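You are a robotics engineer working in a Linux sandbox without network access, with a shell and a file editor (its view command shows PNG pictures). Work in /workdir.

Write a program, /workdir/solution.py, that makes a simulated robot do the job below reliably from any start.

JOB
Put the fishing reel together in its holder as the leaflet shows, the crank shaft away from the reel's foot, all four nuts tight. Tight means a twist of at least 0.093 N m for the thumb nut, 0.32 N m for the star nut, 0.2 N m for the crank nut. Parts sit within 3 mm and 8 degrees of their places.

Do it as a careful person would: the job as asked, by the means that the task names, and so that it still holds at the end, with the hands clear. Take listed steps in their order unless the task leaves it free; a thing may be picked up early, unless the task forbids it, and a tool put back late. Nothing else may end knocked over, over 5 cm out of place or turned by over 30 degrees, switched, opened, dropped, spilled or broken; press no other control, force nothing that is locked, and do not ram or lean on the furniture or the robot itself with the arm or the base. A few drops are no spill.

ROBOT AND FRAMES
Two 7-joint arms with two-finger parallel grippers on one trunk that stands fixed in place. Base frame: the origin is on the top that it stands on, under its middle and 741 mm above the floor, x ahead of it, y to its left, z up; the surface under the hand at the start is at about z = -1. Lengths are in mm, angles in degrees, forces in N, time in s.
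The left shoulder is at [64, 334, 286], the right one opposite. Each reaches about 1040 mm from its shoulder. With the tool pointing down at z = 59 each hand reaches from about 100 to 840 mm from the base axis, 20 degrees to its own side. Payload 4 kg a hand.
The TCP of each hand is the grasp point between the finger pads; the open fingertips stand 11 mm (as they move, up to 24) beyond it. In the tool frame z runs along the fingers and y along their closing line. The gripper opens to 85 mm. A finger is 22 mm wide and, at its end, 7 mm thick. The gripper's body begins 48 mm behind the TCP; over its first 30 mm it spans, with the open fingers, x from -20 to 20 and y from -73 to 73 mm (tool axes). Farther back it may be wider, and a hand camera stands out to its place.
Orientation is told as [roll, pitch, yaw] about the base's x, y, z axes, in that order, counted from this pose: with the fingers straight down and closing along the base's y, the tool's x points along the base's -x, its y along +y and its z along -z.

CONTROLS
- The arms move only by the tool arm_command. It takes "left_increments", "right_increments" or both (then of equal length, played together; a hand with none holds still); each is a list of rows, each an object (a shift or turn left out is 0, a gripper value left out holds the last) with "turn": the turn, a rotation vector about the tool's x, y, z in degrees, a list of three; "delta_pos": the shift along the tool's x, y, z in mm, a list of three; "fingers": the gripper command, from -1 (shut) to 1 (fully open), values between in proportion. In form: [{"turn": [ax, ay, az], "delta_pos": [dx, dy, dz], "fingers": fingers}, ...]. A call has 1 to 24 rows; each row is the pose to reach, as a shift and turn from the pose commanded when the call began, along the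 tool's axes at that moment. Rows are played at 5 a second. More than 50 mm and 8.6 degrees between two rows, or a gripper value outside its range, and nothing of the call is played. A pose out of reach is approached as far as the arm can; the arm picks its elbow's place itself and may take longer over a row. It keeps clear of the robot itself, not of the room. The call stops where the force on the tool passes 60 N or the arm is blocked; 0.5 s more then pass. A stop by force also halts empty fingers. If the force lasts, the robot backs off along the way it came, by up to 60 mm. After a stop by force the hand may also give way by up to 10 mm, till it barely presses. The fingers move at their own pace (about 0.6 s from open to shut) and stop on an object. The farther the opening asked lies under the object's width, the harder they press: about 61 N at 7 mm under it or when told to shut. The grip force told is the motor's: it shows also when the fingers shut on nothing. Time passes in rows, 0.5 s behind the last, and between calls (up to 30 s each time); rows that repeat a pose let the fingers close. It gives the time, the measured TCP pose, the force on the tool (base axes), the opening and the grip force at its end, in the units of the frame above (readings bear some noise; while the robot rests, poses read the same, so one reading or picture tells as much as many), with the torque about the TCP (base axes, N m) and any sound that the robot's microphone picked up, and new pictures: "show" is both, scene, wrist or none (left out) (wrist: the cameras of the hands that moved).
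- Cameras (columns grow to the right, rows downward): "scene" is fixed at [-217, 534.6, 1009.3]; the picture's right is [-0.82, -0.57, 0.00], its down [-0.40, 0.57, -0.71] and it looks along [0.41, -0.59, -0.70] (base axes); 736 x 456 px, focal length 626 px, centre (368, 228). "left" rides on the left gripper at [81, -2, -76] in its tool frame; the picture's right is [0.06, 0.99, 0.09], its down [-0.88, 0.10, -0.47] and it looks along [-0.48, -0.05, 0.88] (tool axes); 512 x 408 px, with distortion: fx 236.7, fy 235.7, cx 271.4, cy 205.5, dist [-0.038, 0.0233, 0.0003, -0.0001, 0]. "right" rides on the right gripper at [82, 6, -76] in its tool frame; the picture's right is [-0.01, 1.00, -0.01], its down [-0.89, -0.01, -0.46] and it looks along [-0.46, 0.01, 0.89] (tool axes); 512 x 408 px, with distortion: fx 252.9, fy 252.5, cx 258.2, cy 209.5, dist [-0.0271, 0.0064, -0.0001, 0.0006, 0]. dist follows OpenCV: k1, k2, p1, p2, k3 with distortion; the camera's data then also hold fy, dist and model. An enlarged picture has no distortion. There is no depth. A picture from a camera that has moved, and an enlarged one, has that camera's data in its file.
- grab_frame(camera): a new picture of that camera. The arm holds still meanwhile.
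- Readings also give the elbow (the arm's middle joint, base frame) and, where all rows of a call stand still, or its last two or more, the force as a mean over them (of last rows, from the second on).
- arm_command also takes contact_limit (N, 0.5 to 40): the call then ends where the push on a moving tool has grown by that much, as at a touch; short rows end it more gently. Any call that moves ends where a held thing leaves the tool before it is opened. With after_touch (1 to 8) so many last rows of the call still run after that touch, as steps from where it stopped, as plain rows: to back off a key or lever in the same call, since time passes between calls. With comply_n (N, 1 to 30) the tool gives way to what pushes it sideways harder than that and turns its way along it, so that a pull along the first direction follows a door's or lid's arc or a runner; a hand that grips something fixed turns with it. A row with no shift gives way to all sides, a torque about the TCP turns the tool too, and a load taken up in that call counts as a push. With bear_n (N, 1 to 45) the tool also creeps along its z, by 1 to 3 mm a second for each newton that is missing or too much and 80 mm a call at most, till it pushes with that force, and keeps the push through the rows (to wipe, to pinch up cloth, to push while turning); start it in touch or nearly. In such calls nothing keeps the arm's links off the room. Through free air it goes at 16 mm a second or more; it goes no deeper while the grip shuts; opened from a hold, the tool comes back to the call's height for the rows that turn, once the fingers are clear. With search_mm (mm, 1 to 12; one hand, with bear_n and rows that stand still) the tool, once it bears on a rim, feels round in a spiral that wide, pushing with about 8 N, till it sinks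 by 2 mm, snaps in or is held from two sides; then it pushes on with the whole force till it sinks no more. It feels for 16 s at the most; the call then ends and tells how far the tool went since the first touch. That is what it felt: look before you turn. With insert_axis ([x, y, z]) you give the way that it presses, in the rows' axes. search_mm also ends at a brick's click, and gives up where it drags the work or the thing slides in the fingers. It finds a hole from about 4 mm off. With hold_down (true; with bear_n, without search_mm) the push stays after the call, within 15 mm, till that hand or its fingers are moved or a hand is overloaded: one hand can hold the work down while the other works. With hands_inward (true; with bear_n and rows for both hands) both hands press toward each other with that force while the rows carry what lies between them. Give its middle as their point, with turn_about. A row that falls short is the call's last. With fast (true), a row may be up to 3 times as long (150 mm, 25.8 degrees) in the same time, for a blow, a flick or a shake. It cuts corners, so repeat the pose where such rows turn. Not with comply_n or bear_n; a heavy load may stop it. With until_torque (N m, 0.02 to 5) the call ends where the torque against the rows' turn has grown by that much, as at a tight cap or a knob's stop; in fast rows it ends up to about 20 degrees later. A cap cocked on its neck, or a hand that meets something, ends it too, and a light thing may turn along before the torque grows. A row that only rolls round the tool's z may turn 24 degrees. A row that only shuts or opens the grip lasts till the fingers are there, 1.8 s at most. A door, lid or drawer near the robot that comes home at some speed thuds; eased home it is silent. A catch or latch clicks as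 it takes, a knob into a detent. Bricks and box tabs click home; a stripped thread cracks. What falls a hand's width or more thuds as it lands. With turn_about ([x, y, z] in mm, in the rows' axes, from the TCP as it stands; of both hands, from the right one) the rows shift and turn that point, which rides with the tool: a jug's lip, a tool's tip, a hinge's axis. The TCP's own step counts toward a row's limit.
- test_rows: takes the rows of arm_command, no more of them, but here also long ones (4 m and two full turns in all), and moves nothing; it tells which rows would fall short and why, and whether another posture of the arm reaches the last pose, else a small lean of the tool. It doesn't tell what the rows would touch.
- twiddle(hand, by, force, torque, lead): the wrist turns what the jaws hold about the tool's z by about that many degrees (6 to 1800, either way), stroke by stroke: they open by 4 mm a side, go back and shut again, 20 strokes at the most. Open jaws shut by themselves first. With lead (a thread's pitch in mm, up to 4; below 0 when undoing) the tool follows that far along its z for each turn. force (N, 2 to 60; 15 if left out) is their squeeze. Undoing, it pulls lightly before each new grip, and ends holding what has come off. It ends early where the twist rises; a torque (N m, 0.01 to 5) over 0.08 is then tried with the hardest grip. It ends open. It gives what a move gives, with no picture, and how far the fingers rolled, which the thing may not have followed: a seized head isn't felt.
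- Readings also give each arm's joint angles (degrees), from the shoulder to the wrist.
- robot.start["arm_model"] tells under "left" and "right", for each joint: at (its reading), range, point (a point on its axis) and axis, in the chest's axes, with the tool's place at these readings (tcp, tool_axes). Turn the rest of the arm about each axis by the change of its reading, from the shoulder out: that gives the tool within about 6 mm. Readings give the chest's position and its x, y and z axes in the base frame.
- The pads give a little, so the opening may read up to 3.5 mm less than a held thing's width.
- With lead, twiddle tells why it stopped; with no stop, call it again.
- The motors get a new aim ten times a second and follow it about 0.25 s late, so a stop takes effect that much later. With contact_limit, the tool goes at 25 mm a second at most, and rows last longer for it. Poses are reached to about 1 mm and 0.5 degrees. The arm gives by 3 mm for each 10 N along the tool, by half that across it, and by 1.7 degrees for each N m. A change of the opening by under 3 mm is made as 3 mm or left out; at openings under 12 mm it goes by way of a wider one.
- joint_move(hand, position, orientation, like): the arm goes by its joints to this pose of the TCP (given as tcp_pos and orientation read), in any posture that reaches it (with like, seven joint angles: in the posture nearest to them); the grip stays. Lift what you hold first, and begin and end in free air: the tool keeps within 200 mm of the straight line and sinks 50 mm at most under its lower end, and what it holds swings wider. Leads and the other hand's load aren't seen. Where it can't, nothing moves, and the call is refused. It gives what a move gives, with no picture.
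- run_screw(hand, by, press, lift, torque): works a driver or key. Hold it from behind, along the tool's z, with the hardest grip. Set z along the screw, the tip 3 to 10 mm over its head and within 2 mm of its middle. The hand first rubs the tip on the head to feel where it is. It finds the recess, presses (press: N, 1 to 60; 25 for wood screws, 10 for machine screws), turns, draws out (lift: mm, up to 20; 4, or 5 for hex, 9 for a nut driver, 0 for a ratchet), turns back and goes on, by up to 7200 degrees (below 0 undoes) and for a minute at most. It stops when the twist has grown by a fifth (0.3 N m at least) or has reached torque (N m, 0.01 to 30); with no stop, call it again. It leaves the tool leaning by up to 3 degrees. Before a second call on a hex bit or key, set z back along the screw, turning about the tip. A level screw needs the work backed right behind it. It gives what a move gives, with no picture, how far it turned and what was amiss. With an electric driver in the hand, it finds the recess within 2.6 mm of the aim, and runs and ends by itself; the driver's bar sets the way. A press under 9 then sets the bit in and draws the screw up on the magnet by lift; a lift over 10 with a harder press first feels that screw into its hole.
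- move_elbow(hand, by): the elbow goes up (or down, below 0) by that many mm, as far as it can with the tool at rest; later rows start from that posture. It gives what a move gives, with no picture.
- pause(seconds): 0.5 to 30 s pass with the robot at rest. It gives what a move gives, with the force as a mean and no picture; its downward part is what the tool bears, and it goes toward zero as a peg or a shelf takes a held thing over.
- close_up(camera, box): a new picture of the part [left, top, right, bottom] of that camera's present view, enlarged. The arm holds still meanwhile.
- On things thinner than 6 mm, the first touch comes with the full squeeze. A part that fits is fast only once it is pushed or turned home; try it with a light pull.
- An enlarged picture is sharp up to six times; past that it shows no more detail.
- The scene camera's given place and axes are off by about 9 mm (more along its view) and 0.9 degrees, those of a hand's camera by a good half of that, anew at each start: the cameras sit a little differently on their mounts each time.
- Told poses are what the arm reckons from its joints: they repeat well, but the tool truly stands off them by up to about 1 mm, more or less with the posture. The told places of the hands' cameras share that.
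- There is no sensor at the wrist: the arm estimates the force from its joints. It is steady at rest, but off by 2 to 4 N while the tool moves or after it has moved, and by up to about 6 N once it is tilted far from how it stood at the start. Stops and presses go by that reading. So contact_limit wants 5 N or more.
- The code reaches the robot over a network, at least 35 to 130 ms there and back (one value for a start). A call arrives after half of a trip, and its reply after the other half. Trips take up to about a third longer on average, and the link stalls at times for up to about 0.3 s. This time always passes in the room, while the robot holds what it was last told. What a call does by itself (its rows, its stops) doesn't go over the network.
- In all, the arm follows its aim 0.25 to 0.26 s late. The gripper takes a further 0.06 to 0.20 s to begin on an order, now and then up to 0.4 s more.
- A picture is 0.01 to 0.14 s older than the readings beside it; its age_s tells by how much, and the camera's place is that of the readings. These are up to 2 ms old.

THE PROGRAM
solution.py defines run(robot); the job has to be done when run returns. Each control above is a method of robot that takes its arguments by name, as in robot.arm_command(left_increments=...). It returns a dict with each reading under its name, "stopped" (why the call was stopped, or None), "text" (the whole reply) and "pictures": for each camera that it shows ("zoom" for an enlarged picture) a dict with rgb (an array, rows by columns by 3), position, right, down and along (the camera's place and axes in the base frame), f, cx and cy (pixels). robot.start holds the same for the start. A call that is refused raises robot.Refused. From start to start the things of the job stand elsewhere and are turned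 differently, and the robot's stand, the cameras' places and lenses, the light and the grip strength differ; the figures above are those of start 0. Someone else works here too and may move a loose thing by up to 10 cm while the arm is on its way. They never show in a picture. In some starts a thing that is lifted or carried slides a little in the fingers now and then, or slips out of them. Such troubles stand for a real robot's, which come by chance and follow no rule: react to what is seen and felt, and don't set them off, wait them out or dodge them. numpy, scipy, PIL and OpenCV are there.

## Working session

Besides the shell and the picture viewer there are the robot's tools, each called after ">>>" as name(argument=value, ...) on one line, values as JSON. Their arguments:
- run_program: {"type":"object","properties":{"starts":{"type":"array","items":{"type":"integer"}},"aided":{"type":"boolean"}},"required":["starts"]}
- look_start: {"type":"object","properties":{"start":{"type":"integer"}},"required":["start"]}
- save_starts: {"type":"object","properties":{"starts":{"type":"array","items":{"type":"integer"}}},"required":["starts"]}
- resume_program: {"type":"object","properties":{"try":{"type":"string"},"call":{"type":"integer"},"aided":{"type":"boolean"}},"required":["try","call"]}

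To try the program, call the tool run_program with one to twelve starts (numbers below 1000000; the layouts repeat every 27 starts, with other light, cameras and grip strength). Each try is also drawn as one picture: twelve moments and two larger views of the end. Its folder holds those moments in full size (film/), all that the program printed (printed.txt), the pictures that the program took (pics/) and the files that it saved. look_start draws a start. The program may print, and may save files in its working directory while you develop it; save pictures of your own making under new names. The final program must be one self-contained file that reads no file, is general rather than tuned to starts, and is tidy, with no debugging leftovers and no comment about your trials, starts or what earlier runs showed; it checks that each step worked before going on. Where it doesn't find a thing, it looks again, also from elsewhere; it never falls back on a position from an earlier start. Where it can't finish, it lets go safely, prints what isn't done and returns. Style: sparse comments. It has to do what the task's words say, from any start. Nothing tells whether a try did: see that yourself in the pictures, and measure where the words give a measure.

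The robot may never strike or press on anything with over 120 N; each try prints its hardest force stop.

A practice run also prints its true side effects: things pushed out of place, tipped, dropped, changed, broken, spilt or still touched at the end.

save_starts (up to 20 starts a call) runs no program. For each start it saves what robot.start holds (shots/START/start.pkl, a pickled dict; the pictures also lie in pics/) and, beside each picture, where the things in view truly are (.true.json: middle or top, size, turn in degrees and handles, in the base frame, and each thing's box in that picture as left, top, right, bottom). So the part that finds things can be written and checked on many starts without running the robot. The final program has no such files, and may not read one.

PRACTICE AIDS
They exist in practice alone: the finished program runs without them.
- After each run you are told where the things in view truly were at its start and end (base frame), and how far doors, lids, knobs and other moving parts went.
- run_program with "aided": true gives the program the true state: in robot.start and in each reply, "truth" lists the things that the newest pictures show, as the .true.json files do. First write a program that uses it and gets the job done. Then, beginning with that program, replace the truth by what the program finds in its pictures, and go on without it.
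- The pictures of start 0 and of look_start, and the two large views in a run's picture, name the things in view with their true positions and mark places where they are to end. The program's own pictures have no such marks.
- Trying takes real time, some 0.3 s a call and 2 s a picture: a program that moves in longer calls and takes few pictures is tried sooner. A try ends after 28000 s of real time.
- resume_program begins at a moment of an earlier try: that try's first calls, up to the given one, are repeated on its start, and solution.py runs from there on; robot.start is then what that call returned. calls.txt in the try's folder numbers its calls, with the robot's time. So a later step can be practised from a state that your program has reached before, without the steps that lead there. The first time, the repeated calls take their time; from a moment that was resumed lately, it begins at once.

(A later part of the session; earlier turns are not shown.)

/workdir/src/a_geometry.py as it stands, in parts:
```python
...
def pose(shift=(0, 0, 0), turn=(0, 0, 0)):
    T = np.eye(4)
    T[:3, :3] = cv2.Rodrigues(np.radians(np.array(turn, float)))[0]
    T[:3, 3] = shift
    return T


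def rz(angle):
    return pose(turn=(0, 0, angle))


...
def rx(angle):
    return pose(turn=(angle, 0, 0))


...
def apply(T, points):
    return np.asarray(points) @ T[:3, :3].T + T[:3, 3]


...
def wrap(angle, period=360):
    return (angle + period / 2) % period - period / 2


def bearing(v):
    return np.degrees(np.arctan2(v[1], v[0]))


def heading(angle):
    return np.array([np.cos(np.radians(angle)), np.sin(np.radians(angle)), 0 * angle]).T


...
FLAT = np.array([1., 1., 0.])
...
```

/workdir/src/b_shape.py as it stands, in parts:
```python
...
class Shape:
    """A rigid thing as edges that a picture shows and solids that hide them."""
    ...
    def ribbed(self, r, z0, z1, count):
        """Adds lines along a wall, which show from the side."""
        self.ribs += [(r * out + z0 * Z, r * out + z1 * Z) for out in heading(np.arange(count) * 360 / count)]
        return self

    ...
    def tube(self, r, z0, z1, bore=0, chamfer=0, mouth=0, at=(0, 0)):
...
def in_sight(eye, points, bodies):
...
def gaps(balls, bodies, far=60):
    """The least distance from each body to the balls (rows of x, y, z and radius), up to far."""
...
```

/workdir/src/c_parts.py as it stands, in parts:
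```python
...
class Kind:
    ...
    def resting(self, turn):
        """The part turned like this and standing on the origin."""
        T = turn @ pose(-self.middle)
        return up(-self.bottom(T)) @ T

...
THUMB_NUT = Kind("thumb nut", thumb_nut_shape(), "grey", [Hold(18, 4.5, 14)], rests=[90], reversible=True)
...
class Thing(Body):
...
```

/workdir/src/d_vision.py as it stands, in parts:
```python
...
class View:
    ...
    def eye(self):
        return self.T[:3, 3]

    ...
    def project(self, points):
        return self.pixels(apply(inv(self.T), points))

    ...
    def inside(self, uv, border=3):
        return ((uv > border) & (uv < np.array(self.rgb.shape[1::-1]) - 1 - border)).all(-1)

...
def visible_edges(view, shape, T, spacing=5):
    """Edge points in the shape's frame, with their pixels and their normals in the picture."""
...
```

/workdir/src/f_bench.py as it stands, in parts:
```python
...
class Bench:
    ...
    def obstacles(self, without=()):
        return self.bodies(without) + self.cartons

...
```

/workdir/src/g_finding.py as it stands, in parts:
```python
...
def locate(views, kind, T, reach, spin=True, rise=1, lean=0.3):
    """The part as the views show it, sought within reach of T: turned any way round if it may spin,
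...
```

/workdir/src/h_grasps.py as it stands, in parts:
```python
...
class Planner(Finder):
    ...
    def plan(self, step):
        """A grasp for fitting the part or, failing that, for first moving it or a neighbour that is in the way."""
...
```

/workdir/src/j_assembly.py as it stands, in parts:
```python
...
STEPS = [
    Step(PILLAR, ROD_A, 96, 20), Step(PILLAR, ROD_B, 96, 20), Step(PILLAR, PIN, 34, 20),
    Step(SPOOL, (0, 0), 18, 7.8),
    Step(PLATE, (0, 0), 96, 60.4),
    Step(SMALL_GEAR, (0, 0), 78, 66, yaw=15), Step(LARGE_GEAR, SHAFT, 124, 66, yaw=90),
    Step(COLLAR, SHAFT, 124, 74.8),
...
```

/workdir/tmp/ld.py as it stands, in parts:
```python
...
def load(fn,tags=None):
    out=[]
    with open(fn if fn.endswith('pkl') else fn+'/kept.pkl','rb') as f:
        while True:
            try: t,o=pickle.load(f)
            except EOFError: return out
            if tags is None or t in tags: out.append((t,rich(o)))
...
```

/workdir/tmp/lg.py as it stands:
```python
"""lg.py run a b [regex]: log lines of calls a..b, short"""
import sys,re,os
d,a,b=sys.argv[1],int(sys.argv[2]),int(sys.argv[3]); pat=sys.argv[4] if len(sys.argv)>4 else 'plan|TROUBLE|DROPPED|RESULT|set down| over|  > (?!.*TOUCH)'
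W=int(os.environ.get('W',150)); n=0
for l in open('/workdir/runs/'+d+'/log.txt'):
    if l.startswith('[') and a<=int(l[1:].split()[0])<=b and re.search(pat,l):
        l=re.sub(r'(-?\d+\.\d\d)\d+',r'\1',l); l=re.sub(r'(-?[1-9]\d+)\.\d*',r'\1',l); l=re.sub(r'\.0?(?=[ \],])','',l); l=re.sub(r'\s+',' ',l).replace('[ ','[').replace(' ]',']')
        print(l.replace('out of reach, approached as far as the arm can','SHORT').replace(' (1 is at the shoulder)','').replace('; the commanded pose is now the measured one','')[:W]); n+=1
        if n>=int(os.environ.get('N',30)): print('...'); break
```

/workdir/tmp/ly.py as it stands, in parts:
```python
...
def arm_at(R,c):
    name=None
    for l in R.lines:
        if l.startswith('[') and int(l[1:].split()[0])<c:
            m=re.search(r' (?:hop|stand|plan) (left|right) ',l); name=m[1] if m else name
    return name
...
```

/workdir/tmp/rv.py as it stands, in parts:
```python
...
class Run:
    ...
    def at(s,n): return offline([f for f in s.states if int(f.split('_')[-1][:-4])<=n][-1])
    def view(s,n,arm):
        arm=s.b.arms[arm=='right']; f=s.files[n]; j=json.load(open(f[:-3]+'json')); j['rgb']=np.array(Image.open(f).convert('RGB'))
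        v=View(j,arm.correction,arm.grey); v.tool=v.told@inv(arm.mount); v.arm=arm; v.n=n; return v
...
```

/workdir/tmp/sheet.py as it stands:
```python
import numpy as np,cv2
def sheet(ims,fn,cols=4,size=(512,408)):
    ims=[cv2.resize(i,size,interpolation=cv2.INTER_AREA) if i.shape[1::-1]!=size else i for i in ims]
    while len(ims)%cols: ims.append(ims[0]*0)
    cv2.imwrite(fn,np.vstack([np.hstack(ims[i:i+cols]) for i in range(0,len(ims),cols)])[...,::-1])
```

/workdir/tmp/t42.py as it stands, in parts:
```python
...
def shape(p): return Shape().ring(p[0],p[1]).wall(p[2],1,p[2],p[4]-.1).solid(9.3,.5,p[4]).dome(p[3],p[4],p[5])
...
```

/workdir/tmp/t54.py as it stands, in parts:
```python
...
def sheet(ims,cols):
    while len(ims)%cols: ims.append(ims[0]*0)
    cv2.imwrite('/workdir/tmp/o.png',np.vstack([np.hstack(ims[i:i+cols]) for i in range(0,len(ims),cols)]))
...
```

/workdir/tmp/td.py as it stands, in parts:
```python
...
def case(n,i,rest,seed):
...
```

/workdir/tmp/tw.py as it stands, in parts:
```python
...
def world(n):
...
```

```bash
cd /workdir; cat src/h_grasps.py
```

```text
from g_finding import *  #DEV


# ---------------------------------------------------------------- choosing a grasp

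LEANS = (0, 12, -12, 22, -22, 33, -33, 39, -39, 45, -45, 56, -56)
MARGINS = (MARGIN, MARGIN / 3, 0)
BLOCKED = 100


@lru_cache(maxsize=2048)
def pad_place(kind, hold, spin, tilt, upward, later, aside):
    """Where the fingertips' end goes, so that the pads hold as much of the part as they can (or, with aside,
    hold it near one of their edges) and stay off the bench, now and when the part is tipped by later.
    The axes are the part's, turned by spin."""
    ends = lattice(24, 0.8, b=Z) + hold.middle[2, 3] * Z
    across, sideways, along = ry(tilt)[:3, :3].T
    contacts = hold.contacts - ends[:, None]
    worth = np.sqrt(np.minimum(12.5 - abs(contacts @ across), 15 - abs(contacts @ along - 15)).clip(0)).sum(1)
    ends, worth = ends[worth > 6], worth[worth > 6]
    own = pose((*hold.axle, 0)) @ rz(spin)
    skin = apply(inv(own), kind.shape.skin)
    for vertical, wanted, weight in ((np.array(upward), 1.6, 1e3), (ry(later)[2, :3], 1.6, 0.17)):
        lowest = ends @ vertical - 11 * abs(across @ vertical) - (hold.width / 2 + 12) * abs(vertical[1])
        worth *= (1 - weight * ((skin @ vertical).min() + wanted - lowest).clip(0)).clip(0)
    for x, side, z in product((-11, 0, 11), (-1, 1), (0, 12)):
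        rim = ends + x * across + side * (hold.width / 2 + 3) * sideways + z * along
        worth *= kind.shape.distance(apply(own, rim)) > 1.8
    bias = np.exp(aside * ends @ np.cross(sideways, upward) / 10)
    return ends[np.argmax(worth * bias)] if worth.max() > 1 else None


class Grasp:
    """A way to hold a part: spun about its axis and tilted about the fingers' closing line. It serves
    to fit the part, turned like seat, or without a seat to put it down tipped by later; toll is the cost of that."""

    def __init__(self, arm, thing, hold, spin, toll, seat=None, tilt=0, later=0, aside=0):
        self.arm, self.thing, self.hold, self.spin, self.toll, self.seat = arm, thing, hold, spin, toll, seat
        self.tilt, self.later, self.aside = tilt, later, aside
        self.opening, self.cost = hold.width + 14, np.inf
        self.tool = self.placement()

    def placement(self):
        """The tool in the part's axes; None if the pads find no hold."""
        kind, hold = self.thing.kind, self.hold
        upward = (self.thing.T @ rz(self.spin))[2, :3]
        if abs(self.tilt) < 10 and not self.aside and hold is kind.holds[0] and upward[2] > 0.999:
            end = hold.lowest(self.tilt) * Z
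        else:
            end = pad_place(kind, hold, round(self.spin) % (kind.period or 1), round(self.tilt),
                            tuple(upward.round(2)), round(self.later), round(self.aside, 1))
        if end is None:
            return None
        return pose((*hold.axle, 0)) @ rz(self.spin) @ tool(end, 0, self.tilt) @ up(-tip(hold.width))

    def poses(self, T):
        """The tool at the part, just clear of it and well back from it."""
        at = T @ self.tool
        nearest = apply(inv(self.tool), self.thing.shape.skin)[:, 2].min()
        over = at @ up(max(nearest - tip(self.opening) - 7, -40))
        return [at, over, over @ up(-60)]

    def laid(self):
        """The part as it is put down, with its middle over the origin."""
        return self.thing.kind.resting(ry(self.later) @ rz(-self.spin))


class EndGrasp(Grasp):
    """Holds a lying part by its two ends, as when it has rolled against something."""

    def placement(self):
        thing, shift = self.thing, 4 * self.aside
        T = tool(thing.middle, bearing(thing.T[:, 2]) + self.later, self.tilt) @ pose((shift, 0, 0))
        depth = (thing.kind.bottom(thing.T) + self.hold.lowest(self.tilt) - T[2, 3]) / T[2, 2]
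        if np.hypot(max(abs(shift) - 11, 0), min(depth - 2, 0)) > thing.kind.radius - 3.5:
            return None
        return inv(thing.T) @ T @ up(depth - tip(self.hold.width))


class Planner(Finder):
    def __init__(self, robot, wanted):
        super().__init__(robot, wanted)
        self.failed, self.margin, self.able, self.moves = [], MARGIN, self.arms, 0

    def hits_bench(self, balls):
        return (balls[:, 2] - 1.2 * balls[:, 3]).min() < self.table - 1.5

    def awkwardness(self, arm, poses, width, bodies):
        """A cost for working at these poses, from the joints' ends and the nearness of other things."""
        strain = max(map(arm.strain, poses))
        if strain > 0.97:
            return np.inf
        balls = arm.balls(poses, width, margin=self.margin)
        if self.hits_bench(balls):
            return np.inf
        clear = gaps(balls, bodies + [Body(SHOULDER, pose(self.other(arm).shoulder))], 30)
        changes = [change(T, poses[0]) for a, T in self.failed if a is arm]
        repeats = sum(1.5 + 2.5 * (norm(x) < 25) for x in changes if norm(x[:3]) < 25)
        cost = 8 * np.exp(-clear[clear < 30] / 5).sum() + 3 * max(2 - clear.min(), 0) + 2 * strain ** 4 + repeats
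        behind_mast = arm.side * bearing(arm.wrist(poses[0])) < -100
        return cost + 20 * behind_mast + BLOCKED * (clear.min() < 0.3)

    def rate(self, grasp):
        if grasp.tool is None:
            return np.inf
        arm, thing, narrow = grasp.arm, grasp.thing, grasp.hold.width + 7
        poses, bodies = grasp.poses(thing.T), self.obstacles([thing])
        cost = self.awkwardness(arm, poses, grasp.opening, bodies)
        if 2 < cost < 3 * BLOCKED:
            cost, grasp.opening = min((cost, grasp.opening), (1 + self.awkwardness(arm, poses, narrow, bodies), narrow))
        if cost > 2 * BLOCKED or gaps(arm.balls(poses[:2], narrow), [thing])[0] < 0:
            return np.inf
        laying = up(self.table + 5) @ grasp.laid() @ grasp.tool
        if grasp.later and self.hits_bench(arm.balls([laying], grasp.hold.width + 20, margin=self.margin)):
            return np.inf
        hidden = not in_sight(arm.camera(poses[1])[:3, 3], thing.middle[None], bodies)[0]
        parked = arm.T[2, 3] > LOOKOUT + 20
        cost += (180 - slant(poses[0])) / 20 + abs(arm.coordinates(poses[0])[6]) / 300
        return cost + grasp.toll + 2 * abs(grasp.aside) + 2 * hidden + 0.4 * parked

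    def ranked(self, grasps, limit=BLOCKED):
        for grasp in grasps:
            grasp.cost = self.rate(grasp)
        return sorted((grasp for grasp in grasps if grasp.cost < limit), key=attrgetter("cost"))

    def eased(self, g):
        """The least awkward of many slight changes to a grasp."""
        spinning = 6 * (len(g.hold.spins) > 6)
        for spin, tilt, aside in np.random.default_rng(0).normal(size=(90, 3)) * [spinning, 2.5, 0.7]:
            varied = type(g)(g.arm, g.thing, g.hold, g.spin + spin, g.toll, None, g.tilt + tilt, g.later,
                             np.clip(g.aside + aside, -4, 4))
            g = (self.ranked([varied], g.cost) or [g])[0]
        return g

    def working_pose(self, step, yaw, height, tilt=0):
        hold = step.kind.holds[0]
        end = np.add((*step.at, height), (*hold.axle, hold.lowest(tilt)))
        return self.frame @ tool(end, yaw, tilt) @ up(-tip(hold.width))

    def mounting_cost(self, arm, step, yaw, tilt=0):
        """The cost of fitting the part with the camera facing along yaw, in the frame's axes."""
        poses = [self.working_pose(step, yaw, height, tilt) for height in (step.seat, self.reel_top + 15)]
        doubtful = [thing for thing in self.loose if thing.score < FAIR and self.on_reel(thing)]
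        cost = self.awkwardness(arm, poses, step.opening, self.obstacles(doubtful + self.reel * bool(step.twist)))
        top = apply(self.frame, [(*step.at, step.seat + step.kind.height)])
        eye = arm.camera(poses[0])[:3, 3]
        hidden = not in_sight(eye, top + 12 * unit(eye - top), self.bodies())[0]
        turn = arm.coordinates(poses[0])[6]
        return cost + 1.5 * hidden + (abs(turn - STROKE) / 30 if step.twist else abs(turn) / 300)

    def direct(self, thing, step):
        """Grasps that also serve for fitting the part, each with the seat that suits it."""
        hold, period = thing.kind.holds[0], (not step.twist and thing.kind.period) or 15
        for tilts in ((0,), (-9, 0, 9)):
            costs = {(arm, tilt, k): self.mounting_cost(arm, step, 15 * k, tilt)
                     for arm, tilt, k in product(self.arms, tilts, range(24))}
            least = min(costs.values())
            if least < 20 or step.twist:
                break
        self.able = {arm for (arm, _, _), cost in costs.items() if cost <= least + 4}
        grasps, yaws = [], step.yaw + np.arange(0, 359, period)
        for arm, tilt, spin in product(self.arms, tilts, hold.spins):
            cost, yaw = min((costs[arm, tilt, round((yaw + spin) / 15) % 24], yaw) for yaw in yaws)
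            grasps.append(Grasp(arm, thing, hold, spin, cost - min(20, least), rz(yaw), tilt))
        return self.ranked(grasps) if slant(thing.T) < 40 else []

    def righting(self, thing, asides=(0,)):
        """Grasps by which the part can be put down again, the cheaper the nearer to upright that leaves it."""
        kind, grasps, tipped = thing.kind, [], slant(thing.T)
        for hold in kind.holds:
            level = bearing(thing.T[2]) + np.array([0, 180])
            spins = level if 4 < tipped < 176 and len(hold.spins) > 6 else hold.spins
            for spin, lean in product(spins, LEANS):
                upward = (thing.T @ rz(spin))[2, :3]
                now = bearing([upward[2], -upward[0]])
                stages = [(sign * angle, 4 * rank) for rank, angle in enumerate(kind.stages) for sign in {1, -1 if rank else 1}
                          if angle < tipped - 15 or not rank]
                for later, cost in stages + [(now, 12 + 8 * self.moves)] * int(tipped > 40):
                    tilt = wrap(lean - now)
                    if abs(upward[1]) < 0.4 and abs(wrap(later + tilt)) < 67:
                        cost += abs(wrap(later + tilt)) / 20 + 2 * (hold is not kind.holds[0])
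                        grasps += [Grasp(arm, thing, hold, spin, cost, None, tilt, later, aside)
                                   for arm, aside in product(self.arms, asides)]
        return grasps

    def by_ends(self, thing):
        kind, spin = thing.kind, bearing(thing.T[2])
        if abs(slant(thing.T) - 90) > 5 or kind is SPOOL:
            return []
        hold = Hold(kind.height, 1.6, kind.height - 1.6, spin_step=180)
        return [EndGrasp(arm, thing, hold, spin + 90 + later, 14 + 8 * self.moves, None, tilt, later, aside)
                for arm, tilt, later, aside in product(self.arms, LEANS, (90, -90), range(-3, 4))]

    def open_spots(self, radius, without=()):
        """Bare places on the bench near the reel, with a cost for each, the handiest first."""
        centre = self.frame[:3, 3] * FLAT + self.table * Z
        spots = centre + lattice(480, 20)
        spots = spots[(norm(spots, axis=1) > 170) & (abs(self.leaflet.local(spots)[:, :2] + (0, 350)) < (520, 180)).all(1)]
        room = np.min([body.shape.distance(body.local(spots + 8 * Z)) for body in self.obstacles(without)], axis=0) - radius
        reach = np.min([abs(norm((spots - arm.shoulder)[:, :2], axis=1) - 500) for arm in self.able], axis=0)
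        cost = norm(spots - centre, axis=1) / 100 + np.interp(reach, (100, 160, 175), (0, 1, 15)) + 6 * np.exp(-room / 25)
        patches = spots[:, None] + lattice(radius + 15, (radius + 15) / 4)
        bare = np.zeros(len(spots), bool)
        for view in self.overviews:
            uv = view.project(patches)
            bare |= (view.inside(uv) & sample(view.colours["grey"].view(np.uint8), uv)).mean(1) > 0.97
        chosen = []
        for cost, spot in sorted(zip((cost + 5 * ~bare)[room > 20], spots[room > 20]), key=first):
            if all(norm(spot - other) > 35 for _, other in chosen):
                chosen.append((cost, spot))
        return chosen[:90]

    def resting_places(self, grasp, held, spots, count=1):
        """The best costs and poses at which to put down a part that the hand holds like this."""
        thing, places, bodies = grasp.thing, [], self.obstacles([grasp.thing])
        for (cost, spot), yaw in product(spots, range(0, 360, 30)):
            way = norm(spot - thing.middle)
            over_reel = norm((np.linspace(thing.middle, spot) - self.frame[:3, 3]) * FLAT, axis=1).min() < 90
            cost += way / 150 + 6 * over_reel + 8 * (abs(abs(grasp.later) - slant(thing.T)) < 5 and way < 70)
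            limit = places[-1][0] if len(places) == count else BLOCKED
            if cost + 1 < limit:
                place = pose(spot) @ rz(yaw) @ grasp.laid()
                poses = [up(height) @ place @ inv(held) for height in (5, 45, 100)]
                cost += self.awkwardness(grasp.arm, poses, grasp.hold.width + 20, bodies)
                if cost < limit:
                    places = sorted(places + [(cost, place)], key=first)[:count]
        return places

    def resting_place(self, grasp, held):
        """Where to put the part down; one that will still lie is put where it is easy to right."""
        def in_all(option):
            following = self.ranked([g for g in self.righting(Thing(kind, option[1])) if g.toll < 12])
            return option[0] + (following[0].cost if following else BLOCKED)

        kind, lying = grasp.thing.kind, abs(grasp.later) > 80
        spots = self.open_spots(kind.extent if grasp.later else kind.radius)
        places = self.resting_places(grasp, held, spots[::3], 90)[::3] if lying else []
        places += self.resting_places(grasp, held, spots)
        if not places:
            raise Trouble("no room to put down the " + kind.name)
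        return min(places, key=in_all if lying else first)[1]

    def relay(self, thing):
        """The best grasp for moving the part to a handier place or pose."""
        kind, best, tried = thing.kind, None, set()
        ends = [thing.T] + [thing.T @ kind.reversal] * int(kind.reversible and slant(thing.T) > 60)
        spots = self.open_spots(kind.extent if slant(thing.T) > 40 else kind.radius, [thing])
        self.loose.remove(thing)
        grasps = [grasp for T in ends for grasp in self.righting(Thing(kind, T), (0, 1, -1))] + self.by_ends(thing)
        for grasp in self.ranked(grasps, 2 * BLOCKED):
            sort = grasp.arm, grasp.hold, round(grasp.tilt / 6), round(grasp.later / 6)
            if sort not in tried and len(tried) < 12 and (not best or grasp.cost + 2 < best.cost):
                tried.add(sort)
                grasp = self.eased(grasp) if grasp.cost > grasp.toll + 7 else grasp
                if grasp.cost < BLOCKED:
                    places = self.resting_places(grasp, inv(grasp.tool), spots)
                    grasp.cost += places[0][0] + 8 * (abs(grasp.later) > 80) if places else BLOCKED
                best = grasp if grasp.cost < (best.cost if best else BLOCKED) else best
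        self.loose.append(thing)
        if best:
            thing.T, best.thing = best.thing.T, thing
        return [best] if best else []

    def clearing(self, thing):
        """A grasp for moving the neighbour that most keeps the hand from the part."""
        others = [t for t in self.loose if t is not thing and t.kind.holds]
        self.loose = [t for t in self.loose if t not in others]
        wished = self.relay(thing)
        self.loose += others
        for grasp in wished:
            clear = gaps(grasp.arm.balls(grasp.poses(thing.T), grasp.opening), others)
            for gap, other in sorted(zip(clear, others), key=first):
                grasps = self.relay(other) if gap < 3 else []
                if grasps:
                    return grasps
        return []

    def freeing(self, coming):
        """A grasp for moving a part that the reel will hem in once the coming parts are on it, or else None."""
        near = [t for t in self.loose if t.kind.holds and norm(t.middle - self.frame[:3, 3]) < 150]
        reel, loose = self.reel, self.loose
        self.reel, self.loose, self.margin = reel + coming, self.known(BLOCK), MARGIN
        hemmed = [thing for thing in near if all(self.rate(grasp) > 30 for grasp in self.righting(thing, (0, 1, -1)))]
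        self.reel, self.loose = reel, loose
        for thing, self.margin in product(hemmed, MARGINS):
            for grasp in self.relay(thing):
                return grasp
        return None

    def plan(self, step):
        """A grasp for fitting the part or, failing that, for first moving it or a neighbour that is in the way."""
        def price(grasp):
            stacked = slant(grasp.thing.T) < 5 and grasp.thing.T[2, 3] > self.table + 8
            return grasp.cost - 3 * stacked + (3 + 4 * self.moves) * (grasp.seat is None)

        things = self.known(step.kind)
        things = [t for t in things if t.score > SURE] or things[:1]
        things = list(filter(self.on_reel, things)) or things
        for self.margin in MARGINS:
            grasps = [grasp for thing in things for grasp in self.direct(thing, step)]
            if min(map(price, grasps), default=np.inf) > 9:
                grasps += [grasp for thing in things for grasp in self.relay(thing)]
            grasps = grasps or self.clearing(things[0])
            if grasps:
                return min(grasps, key=price)
        for thing in things:
            thing.certain = False
        raise Trouble("the %s cannot be gripped where it is" % step.kind.name)
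```

```bash
cd /workdir/tmp; cat td.py | head -40; cat ed.py; ls ../runs/051_start222; grep -i "thumb" ../runs/051_start222/*.txt | grep -v "log.txt" | head; W=200 N=30 python3 lg.py 051_start222 1865 1925
```

```text
"""mock of fetching dropped parts: td.py seed n [kind]"""
from tw import *
class M2(Mock):
    def set_down(s,arm):
        s.g=arm.grasp; Mock.set_down(s,arm)
    def release(s,arm,o):
        if arm.load: s.lastT=arm.T@arm.load.T
        Mock.release(s,arm,o)
    def find(s,kind,near=None):
        if near is not None and len(s.known(kind))<1:
            T=s.lastT; a=slant(T); want=22 if kind is SPOOL and a<30 else a if kind.rests_at(a) else 0
            R=pose(turn=unit(swing(Z,T[:3,2])+1e-6)*(want-a))@pose(turn=turn_of(T))
            s.loose.append(Thing(kind,pose((*near[:2],s.table))@kind.resting(R),.6))
        return s.known(kind)
def case(n,i,rest,seed):
    rng=np.random.default_rng(seed); b=world(n); b.__class__=M2
    for st in STEPS[:i]:
        k=b.known(st.kind)
        if k: b.loose.remove(k[0])
        b.wanted.remove(st.kind); b.reel.append(Thing(st.kind,pose((*st.at,st.home))))
    st=STEPS[i]; k=b.known(st.kind); src=k[0].middle if k else b.frame[:3,3]+250*heading(rng.uniform(0,360))
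    for t in k: b.loose.remove(t)
    for _ in range(50):
        t=free_place(b,st.kind,rng,src+(b.frame[:3,3]-src)*rng.uniform(0,1)**2*.7,rest)
        if t and t.kind.bottom(t.T)<b.table+18 and np.ptp(b.ground(apply(t.T,t.shape.skin)))<1: break
    b.loose.append(t); return b,st,t
if __name__=='__main__':
    seed=int(sys.argv[1]); rng=np.random.default_rng(seed)
    for i,st in enumerate(STEPS):
        if i in (0,1,9) or len(sys.argv)>3 and not re.search(sys.argv[3],st.kind.name): continue
        for rest in (0,*st.kind.rests):
            res=[]; t0=time.time()
            for j in range(int(sys.argv[2])):
                n=int(rng.integers(27)); sd=int(rng.integers(1000)); EV.clear()
                if not world(n): continue
                b,st,t=case(n,i,rest,sd); p=t.middle
                try: b.fetch(st); res.append(str(sum('relay' in e for e in EV)))
                except Trouble as e: res.append('[F%d %d,%d,%d,%d %s]'%(sum('relay' in e for e in EV),n,i,rest,sd,str(e).split()[-1]))
            print(st.kind.name,rest,' '.join(res),round(time.time()-t0),'s',flush=True)
def _p(fn): return fn if '.' in fn else '/workdir/src/%s.py'%fn
def sub(fn,a,b):
    fn=_p(fn); s=open(fn).read(); assert s.count(a)==1,(fn,a,s.count(a)); open(fn,'w').write(s.replace(a,b))
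def between(fn,a,b,new):
    fn=_p(fn); s=open(fn).read(); i=s.index(a); j=s.index(b,i) if b else len(s); open(fn,'w').write(s[:i]+new+s[j:])
calls.txt
film
film.png
log.txt
pics
printed.txt
snaps
solution.py
state_1455.pkl
state_1736.pkl
state_2188.pkl
state_231.pkl
state_2483.pkl
state_2768.pkl
state_280.pkl
state_3051.pkl
state_316.pkl
state_352.pkl
state_400.pkl
state_438.pkl
state_473.pkl
state_510.pkl
state_557.pkl
state_633.pkl
state_752.pkl
state_868.pkl
../runs/051_start222/printed.txt:Trying anew: no thumb nut was found.
../runs/051_start222/printed.txt:Trying anew: no thumb nut was found.
../runs/051_start222/printed.txt:Trying anew: no thumb nut was found.
../runs/051_start222/printed.txt:Trying anew: no thumb nut was found.
../runs/051_start222/printed.txt:Trying anew: no thumb nut was found.
../runs/051_start222/printed.txt:Stopped: no thumb nut was found. Not fitted: thumb nut, star nut, crank, crank nut.
[1865 2017] plan left thumb nut [190 -72 4.08] slant 90 spin 261 tilt -45 later 0 open 32 cost 10 relay 
[1875 2038] over 0.34 [-0.04 -0.04 -0.35 -0 -0.24 0.11] z 9 
[1884 2050] > stopped (left hand): the held thing left the tool 
[1884 2050] TROUBLE the left arm was held up on its way 
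```

```bash
cd /workdir/tmp; cat > t90.py <<'EOF'
"""parts rolled against the mast / arm bases: t90.py seed n [kind]"""
from td import *
def trunk_case(n,i,rest,seed,which):
    b,st,t=case(n,i,rest,seed); b.loose.remove(t); rng=np.random.default_rng(seed); kind=st.kind
    def free(t):
        pts=np.vstack([apply(t.T,t.shape.skin),t.middle])+.3*Z
        return gaps(np.c_[pts,np.zeros(len(pts))],b.obstacles()).min()>0.2
    for _ in range(100):
        goal=b.trunk[which].T[:3,3]*FLAT+b.table*Z
        a=rng.uniform(-70,70); d=heading(a); R=rz(a+90+rng.normal()*15)@kind.resting(rx(rest))
        t=Thing(kind,pose(goal+100*d)@R,.6)
        if not free(t): continue
        for r in np.arange(100,0,-1):
            u=Thing(kind,pose(goal+r*d)@R,.6)
            if not free(u): break
            t=u
        b.loose.append(t); return b,st,t,a
if __name__=='__main__':
    seed=int(sys.argv[1]); rng=np.random.default_rng(seed)
    for i in (2,10,13):
        st=STEPS[i]
        for which in (0,1):
            res=[]; t0=time.time()
            for j in range(int(sys.argv[2])):
                n=int(rng.integers(27)); sd=int(rng.integers(1000))
                if not world(n): continue
                b,st,t,a=trunk_case(n,i,90,sd,which*(1+j%2))
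                try: g=b.plan(st); res.append('%.0f:'%a+('E' if isinstance(g,EndGrasp) else 'c' if g.thing is not t else 'r' if g.seat is None else 'd'))
                except Trouble as e: res.append('%.0f:F'%a)
            print(st.kind.name,which,' '.join(res),round(time.time()-t0),'s', 'axis', round(wrap(bearing(t.T[:,2])-a,180)),flush=True)
EOF
sed -i 's/rz(a+90+/rz(a+/' t90.py; (timeout 500 python3 t90.py 0 6 > a.txt 2>&1 & timeout 500 python3 t90.py 1 6 > b.txt 2>&1; wait); cat a.txt b.txt
```

```text
pillar 0 -18:F -27:F 32:F 9:F -31:F 69:r 48 s axis -53
pillar 1 38:r 22:E -5:E -35:E 20:r -33:r 10 s axis 82
thumb nut 0 -31:E -8:E 22:E 9:E 37:E 33:E 9 s axis 88
thumb nut 1 30:F 17:E 49:E 40:E -40:E 8:F 14 s axis 73
crank nut 0 69:F -65:F 6:E 20:E 12:E -3:E 16 s axis -65
crank nut 1 -70:F -43:F 7:E -18:F 34:E 3:E 11 s axis 87
pillar 0 62:F -25:c 41:F 18:F -49:F 14:F 52 s axis -86
pillar 1 44:r -27:r -60:E 28:r -47:E 4:E 8 s axis -68
thumb nut 0 -37:E -39:E -40:E -44:E 66:E -45:E 10 s axis -79
thumb nut 1 39:E 48:c 29:E 70:F 6:E 20:E 21 s axis -75
crank nut 0 -7:E -57:E 33:E 45:E 8:E 52:E 9 s axis -87
crank nut 1 -59:E 28:F -64:E -58:E 47:E -40:r 11 s axis -74
```

```bash
cd /workdir/tmp; cat > t91.py <<'EOF'
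from ly import *
R=Run('051_start222'); b=R.at(2188); p=np.array([51,-25,b.table+9]); ims=[]; out=[]
for c in R.calls:
    if c<1886: continue
    j=json.load(open(R.files[c][:-3]+'json'))
    if j['f']<400: continue
    v=R.view(c,arm_at(R,c))
    if v.inside(v.project(p),25): out.append((c,v))
print(len(out))
seen=[]
for c,v in out:
    if any(norm(v.eye-e)<20 for e in seen): continue
    seen.append(v.eye); print(c,v.arm.name,v.eye,v.f,in_sight(v.eye,p[None],b.trunk))
    k=2; im=cv2.resize((255*(v.rgb/255.)**.7).astype('u1'),None,fx=k,fy=k,interpolation=cv2.INTER_CUBIC)
    for u,w in v.project(np.vstack([56*heading(np.arange(-120,120,3))+b.table*Z,56*heading(np.arange(-120,120,3))+50*Z,p])): cv2.circle(im,(int(u*k),int(w*k)),1,(255,0,0),-1)
    ims.append(cv2.getRectSubPix(im,(400,400),tuple(map(float,v.project(p)*k))))
sheet(ims[:12],'s.png',4,(400,400))
EOF
python3 t91.py
```

```text
61
1900 left [ 276.32 -177.03  439.8 ] 644.3 [ True]
1914 left [  89.61 -219.76  440.4 ] 644.3 [ True]
1930 left [307.19  63.87 440.6 ] 690.4 [ True]
1943 left [236.49 185.37 440.8 ] 690.4 [ True]
1960 left [274.16 -55.63 440.4 ] 644.3 [ True]
1979 right [ 466.09 -241.62  449.21] 575.4 [ True]
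1996 right [ 331.85 -362.95  448.45] 578.7 [ True]
2021 left [419.58 284.53 441.4 ] 608.2 [ True]
2051 right [ 447.78 -728.83  448.62] 576.1 [ True]
2065 right [439.01  67.84 448.83] 578.7 [ True]
2084 right [166.64   5.24 448.82] 577.8 [ True]
2126 right [ 472.02 -386.43  448.72] 575.4 [ True]
2146 right [ 377.97 -162.71  448.71] 579.0 [ True]
2168 right [ 339.35 -637.91  449.49] 576.1 [ True]
2357 right [ 326.38 -268.43  448.54] 579.6 [ True]
2383 left [287.96 332.41 440.1 ] 608.2 [ True]
2411 right [ 216.8  -715.07  449.51] 576.1 [ True]
```

View /workdir/tmp/s.png

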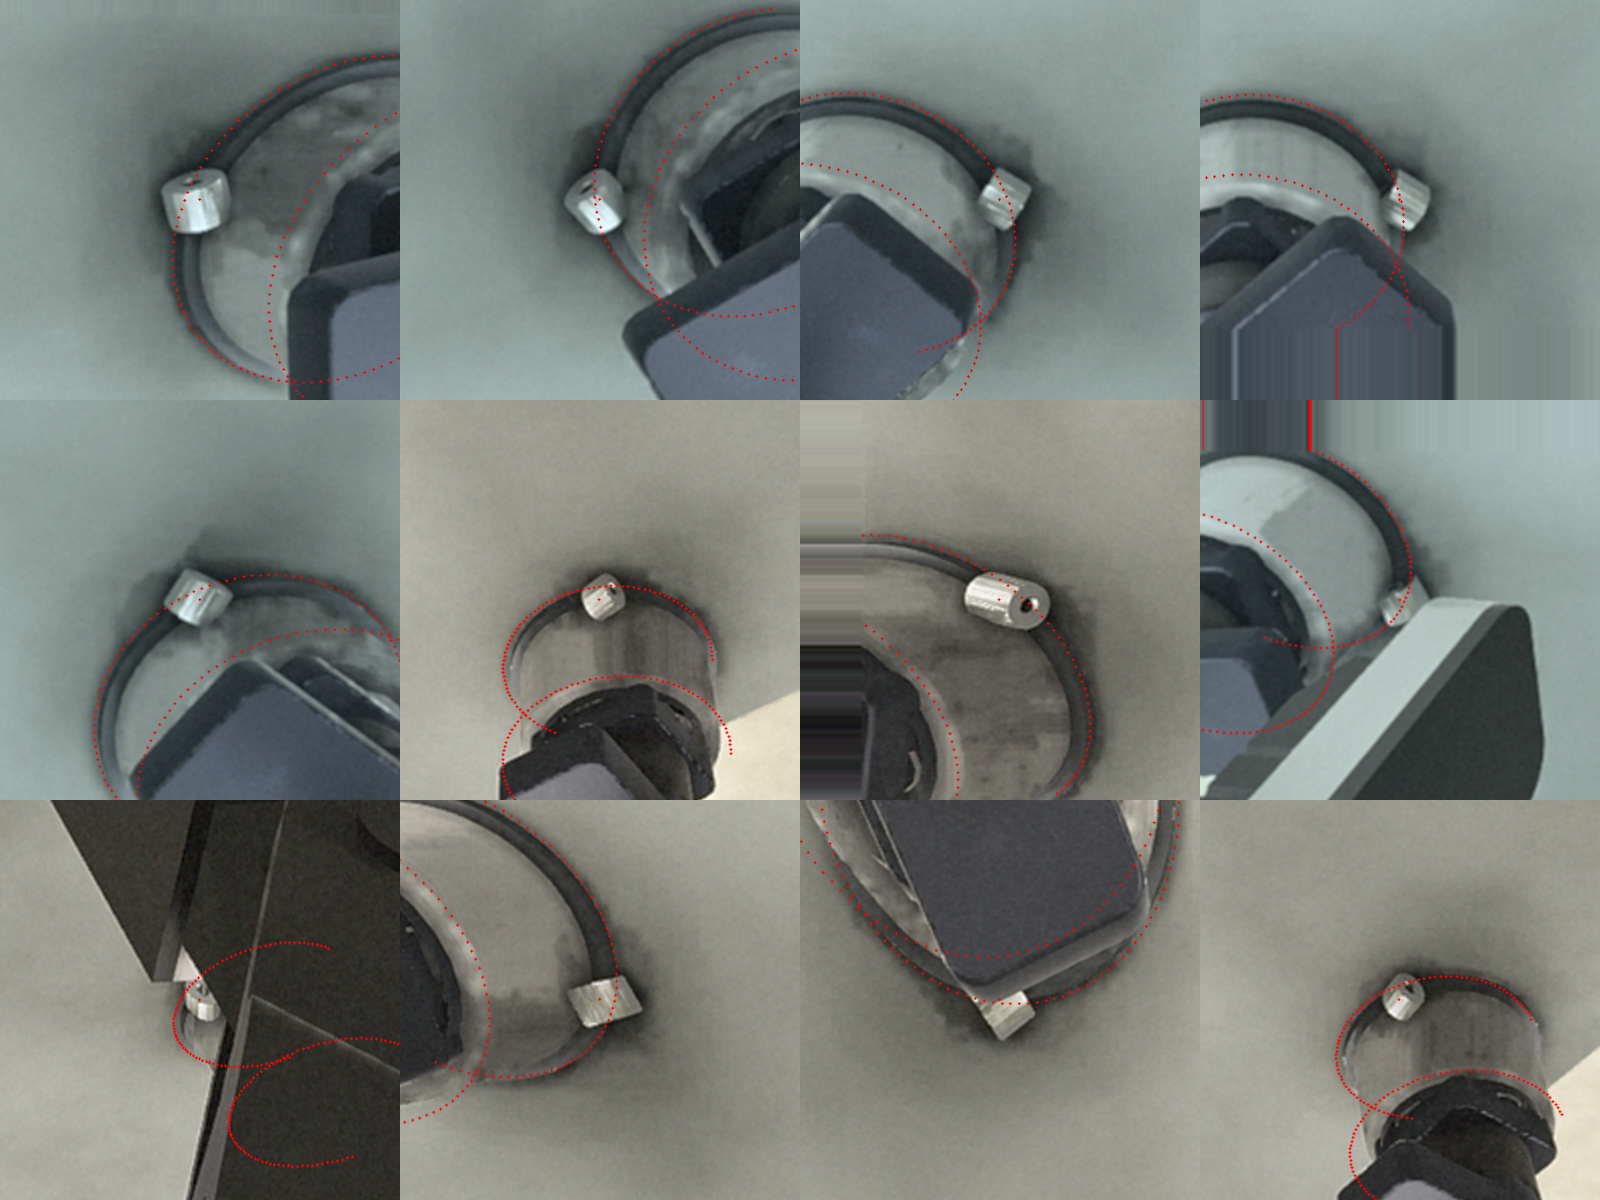

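```bash
cd /workdir/tmp; cat > t92.py <<'EOF'
from ly import *
builtins.log=lambda *a:None
R=Run('051_start222'); b=R.at(2188); p=np.array([51,-25,b.table+9]); print(b.table)
views=[R.view(c,arm_at(R,c)) for c in (1900,1914,1930,1943,1960,1979,1996,2065,2126,2146,2357)]
THUMB_NUT.shape.ribbed(9,1,13,12)
t=locate([views[0],views[1],views[2]],THUMB_NUT,pose(p*FLAT+b.table*Z)@THUMB_NUT.resting(rx(90)),6); print(t.score,t.middle,bearing(t.T[:,2]),norm(apply(t.T,np.array([(*(9*heading(a))[:2],z) for a in range(0,360,10) for z in range(15)]))[:,:2],axis=1).min())
ims=[]
for v in [views[i] for i in (5,8,9,10,3,7)]:
    k=4 if v is views[5] or v is views[8] else 3; im=cv2.resize((255*(v.rgb/255.)**.7).astype('u1'),None,fx=k,fy=k,interpolation=cv2.INTER_CUBIC)
    for sh,col in ((Shape().tube(50,b.table+5,45),(255,0,0)),):
        for u,w in visible_edges(v,sh,np.eye(4),4)[1]: cv2.circle(im,(int((u+.5)*k),int((w+.5)*k)),1,col,-1)
    ims.append(cv2.getRectSubPix(im,(700,700),tuple(map(float,v.project(np.array([15,0,20.]))*k))))
sheet(ims,'s.png',3,(560,560))
EOF
python3 t92.py
```

```text
-4.43086287097608
0.35948770476404013 [ 51.99 -25.17   4.17] -80.41983909491533 46.3725030972651
```

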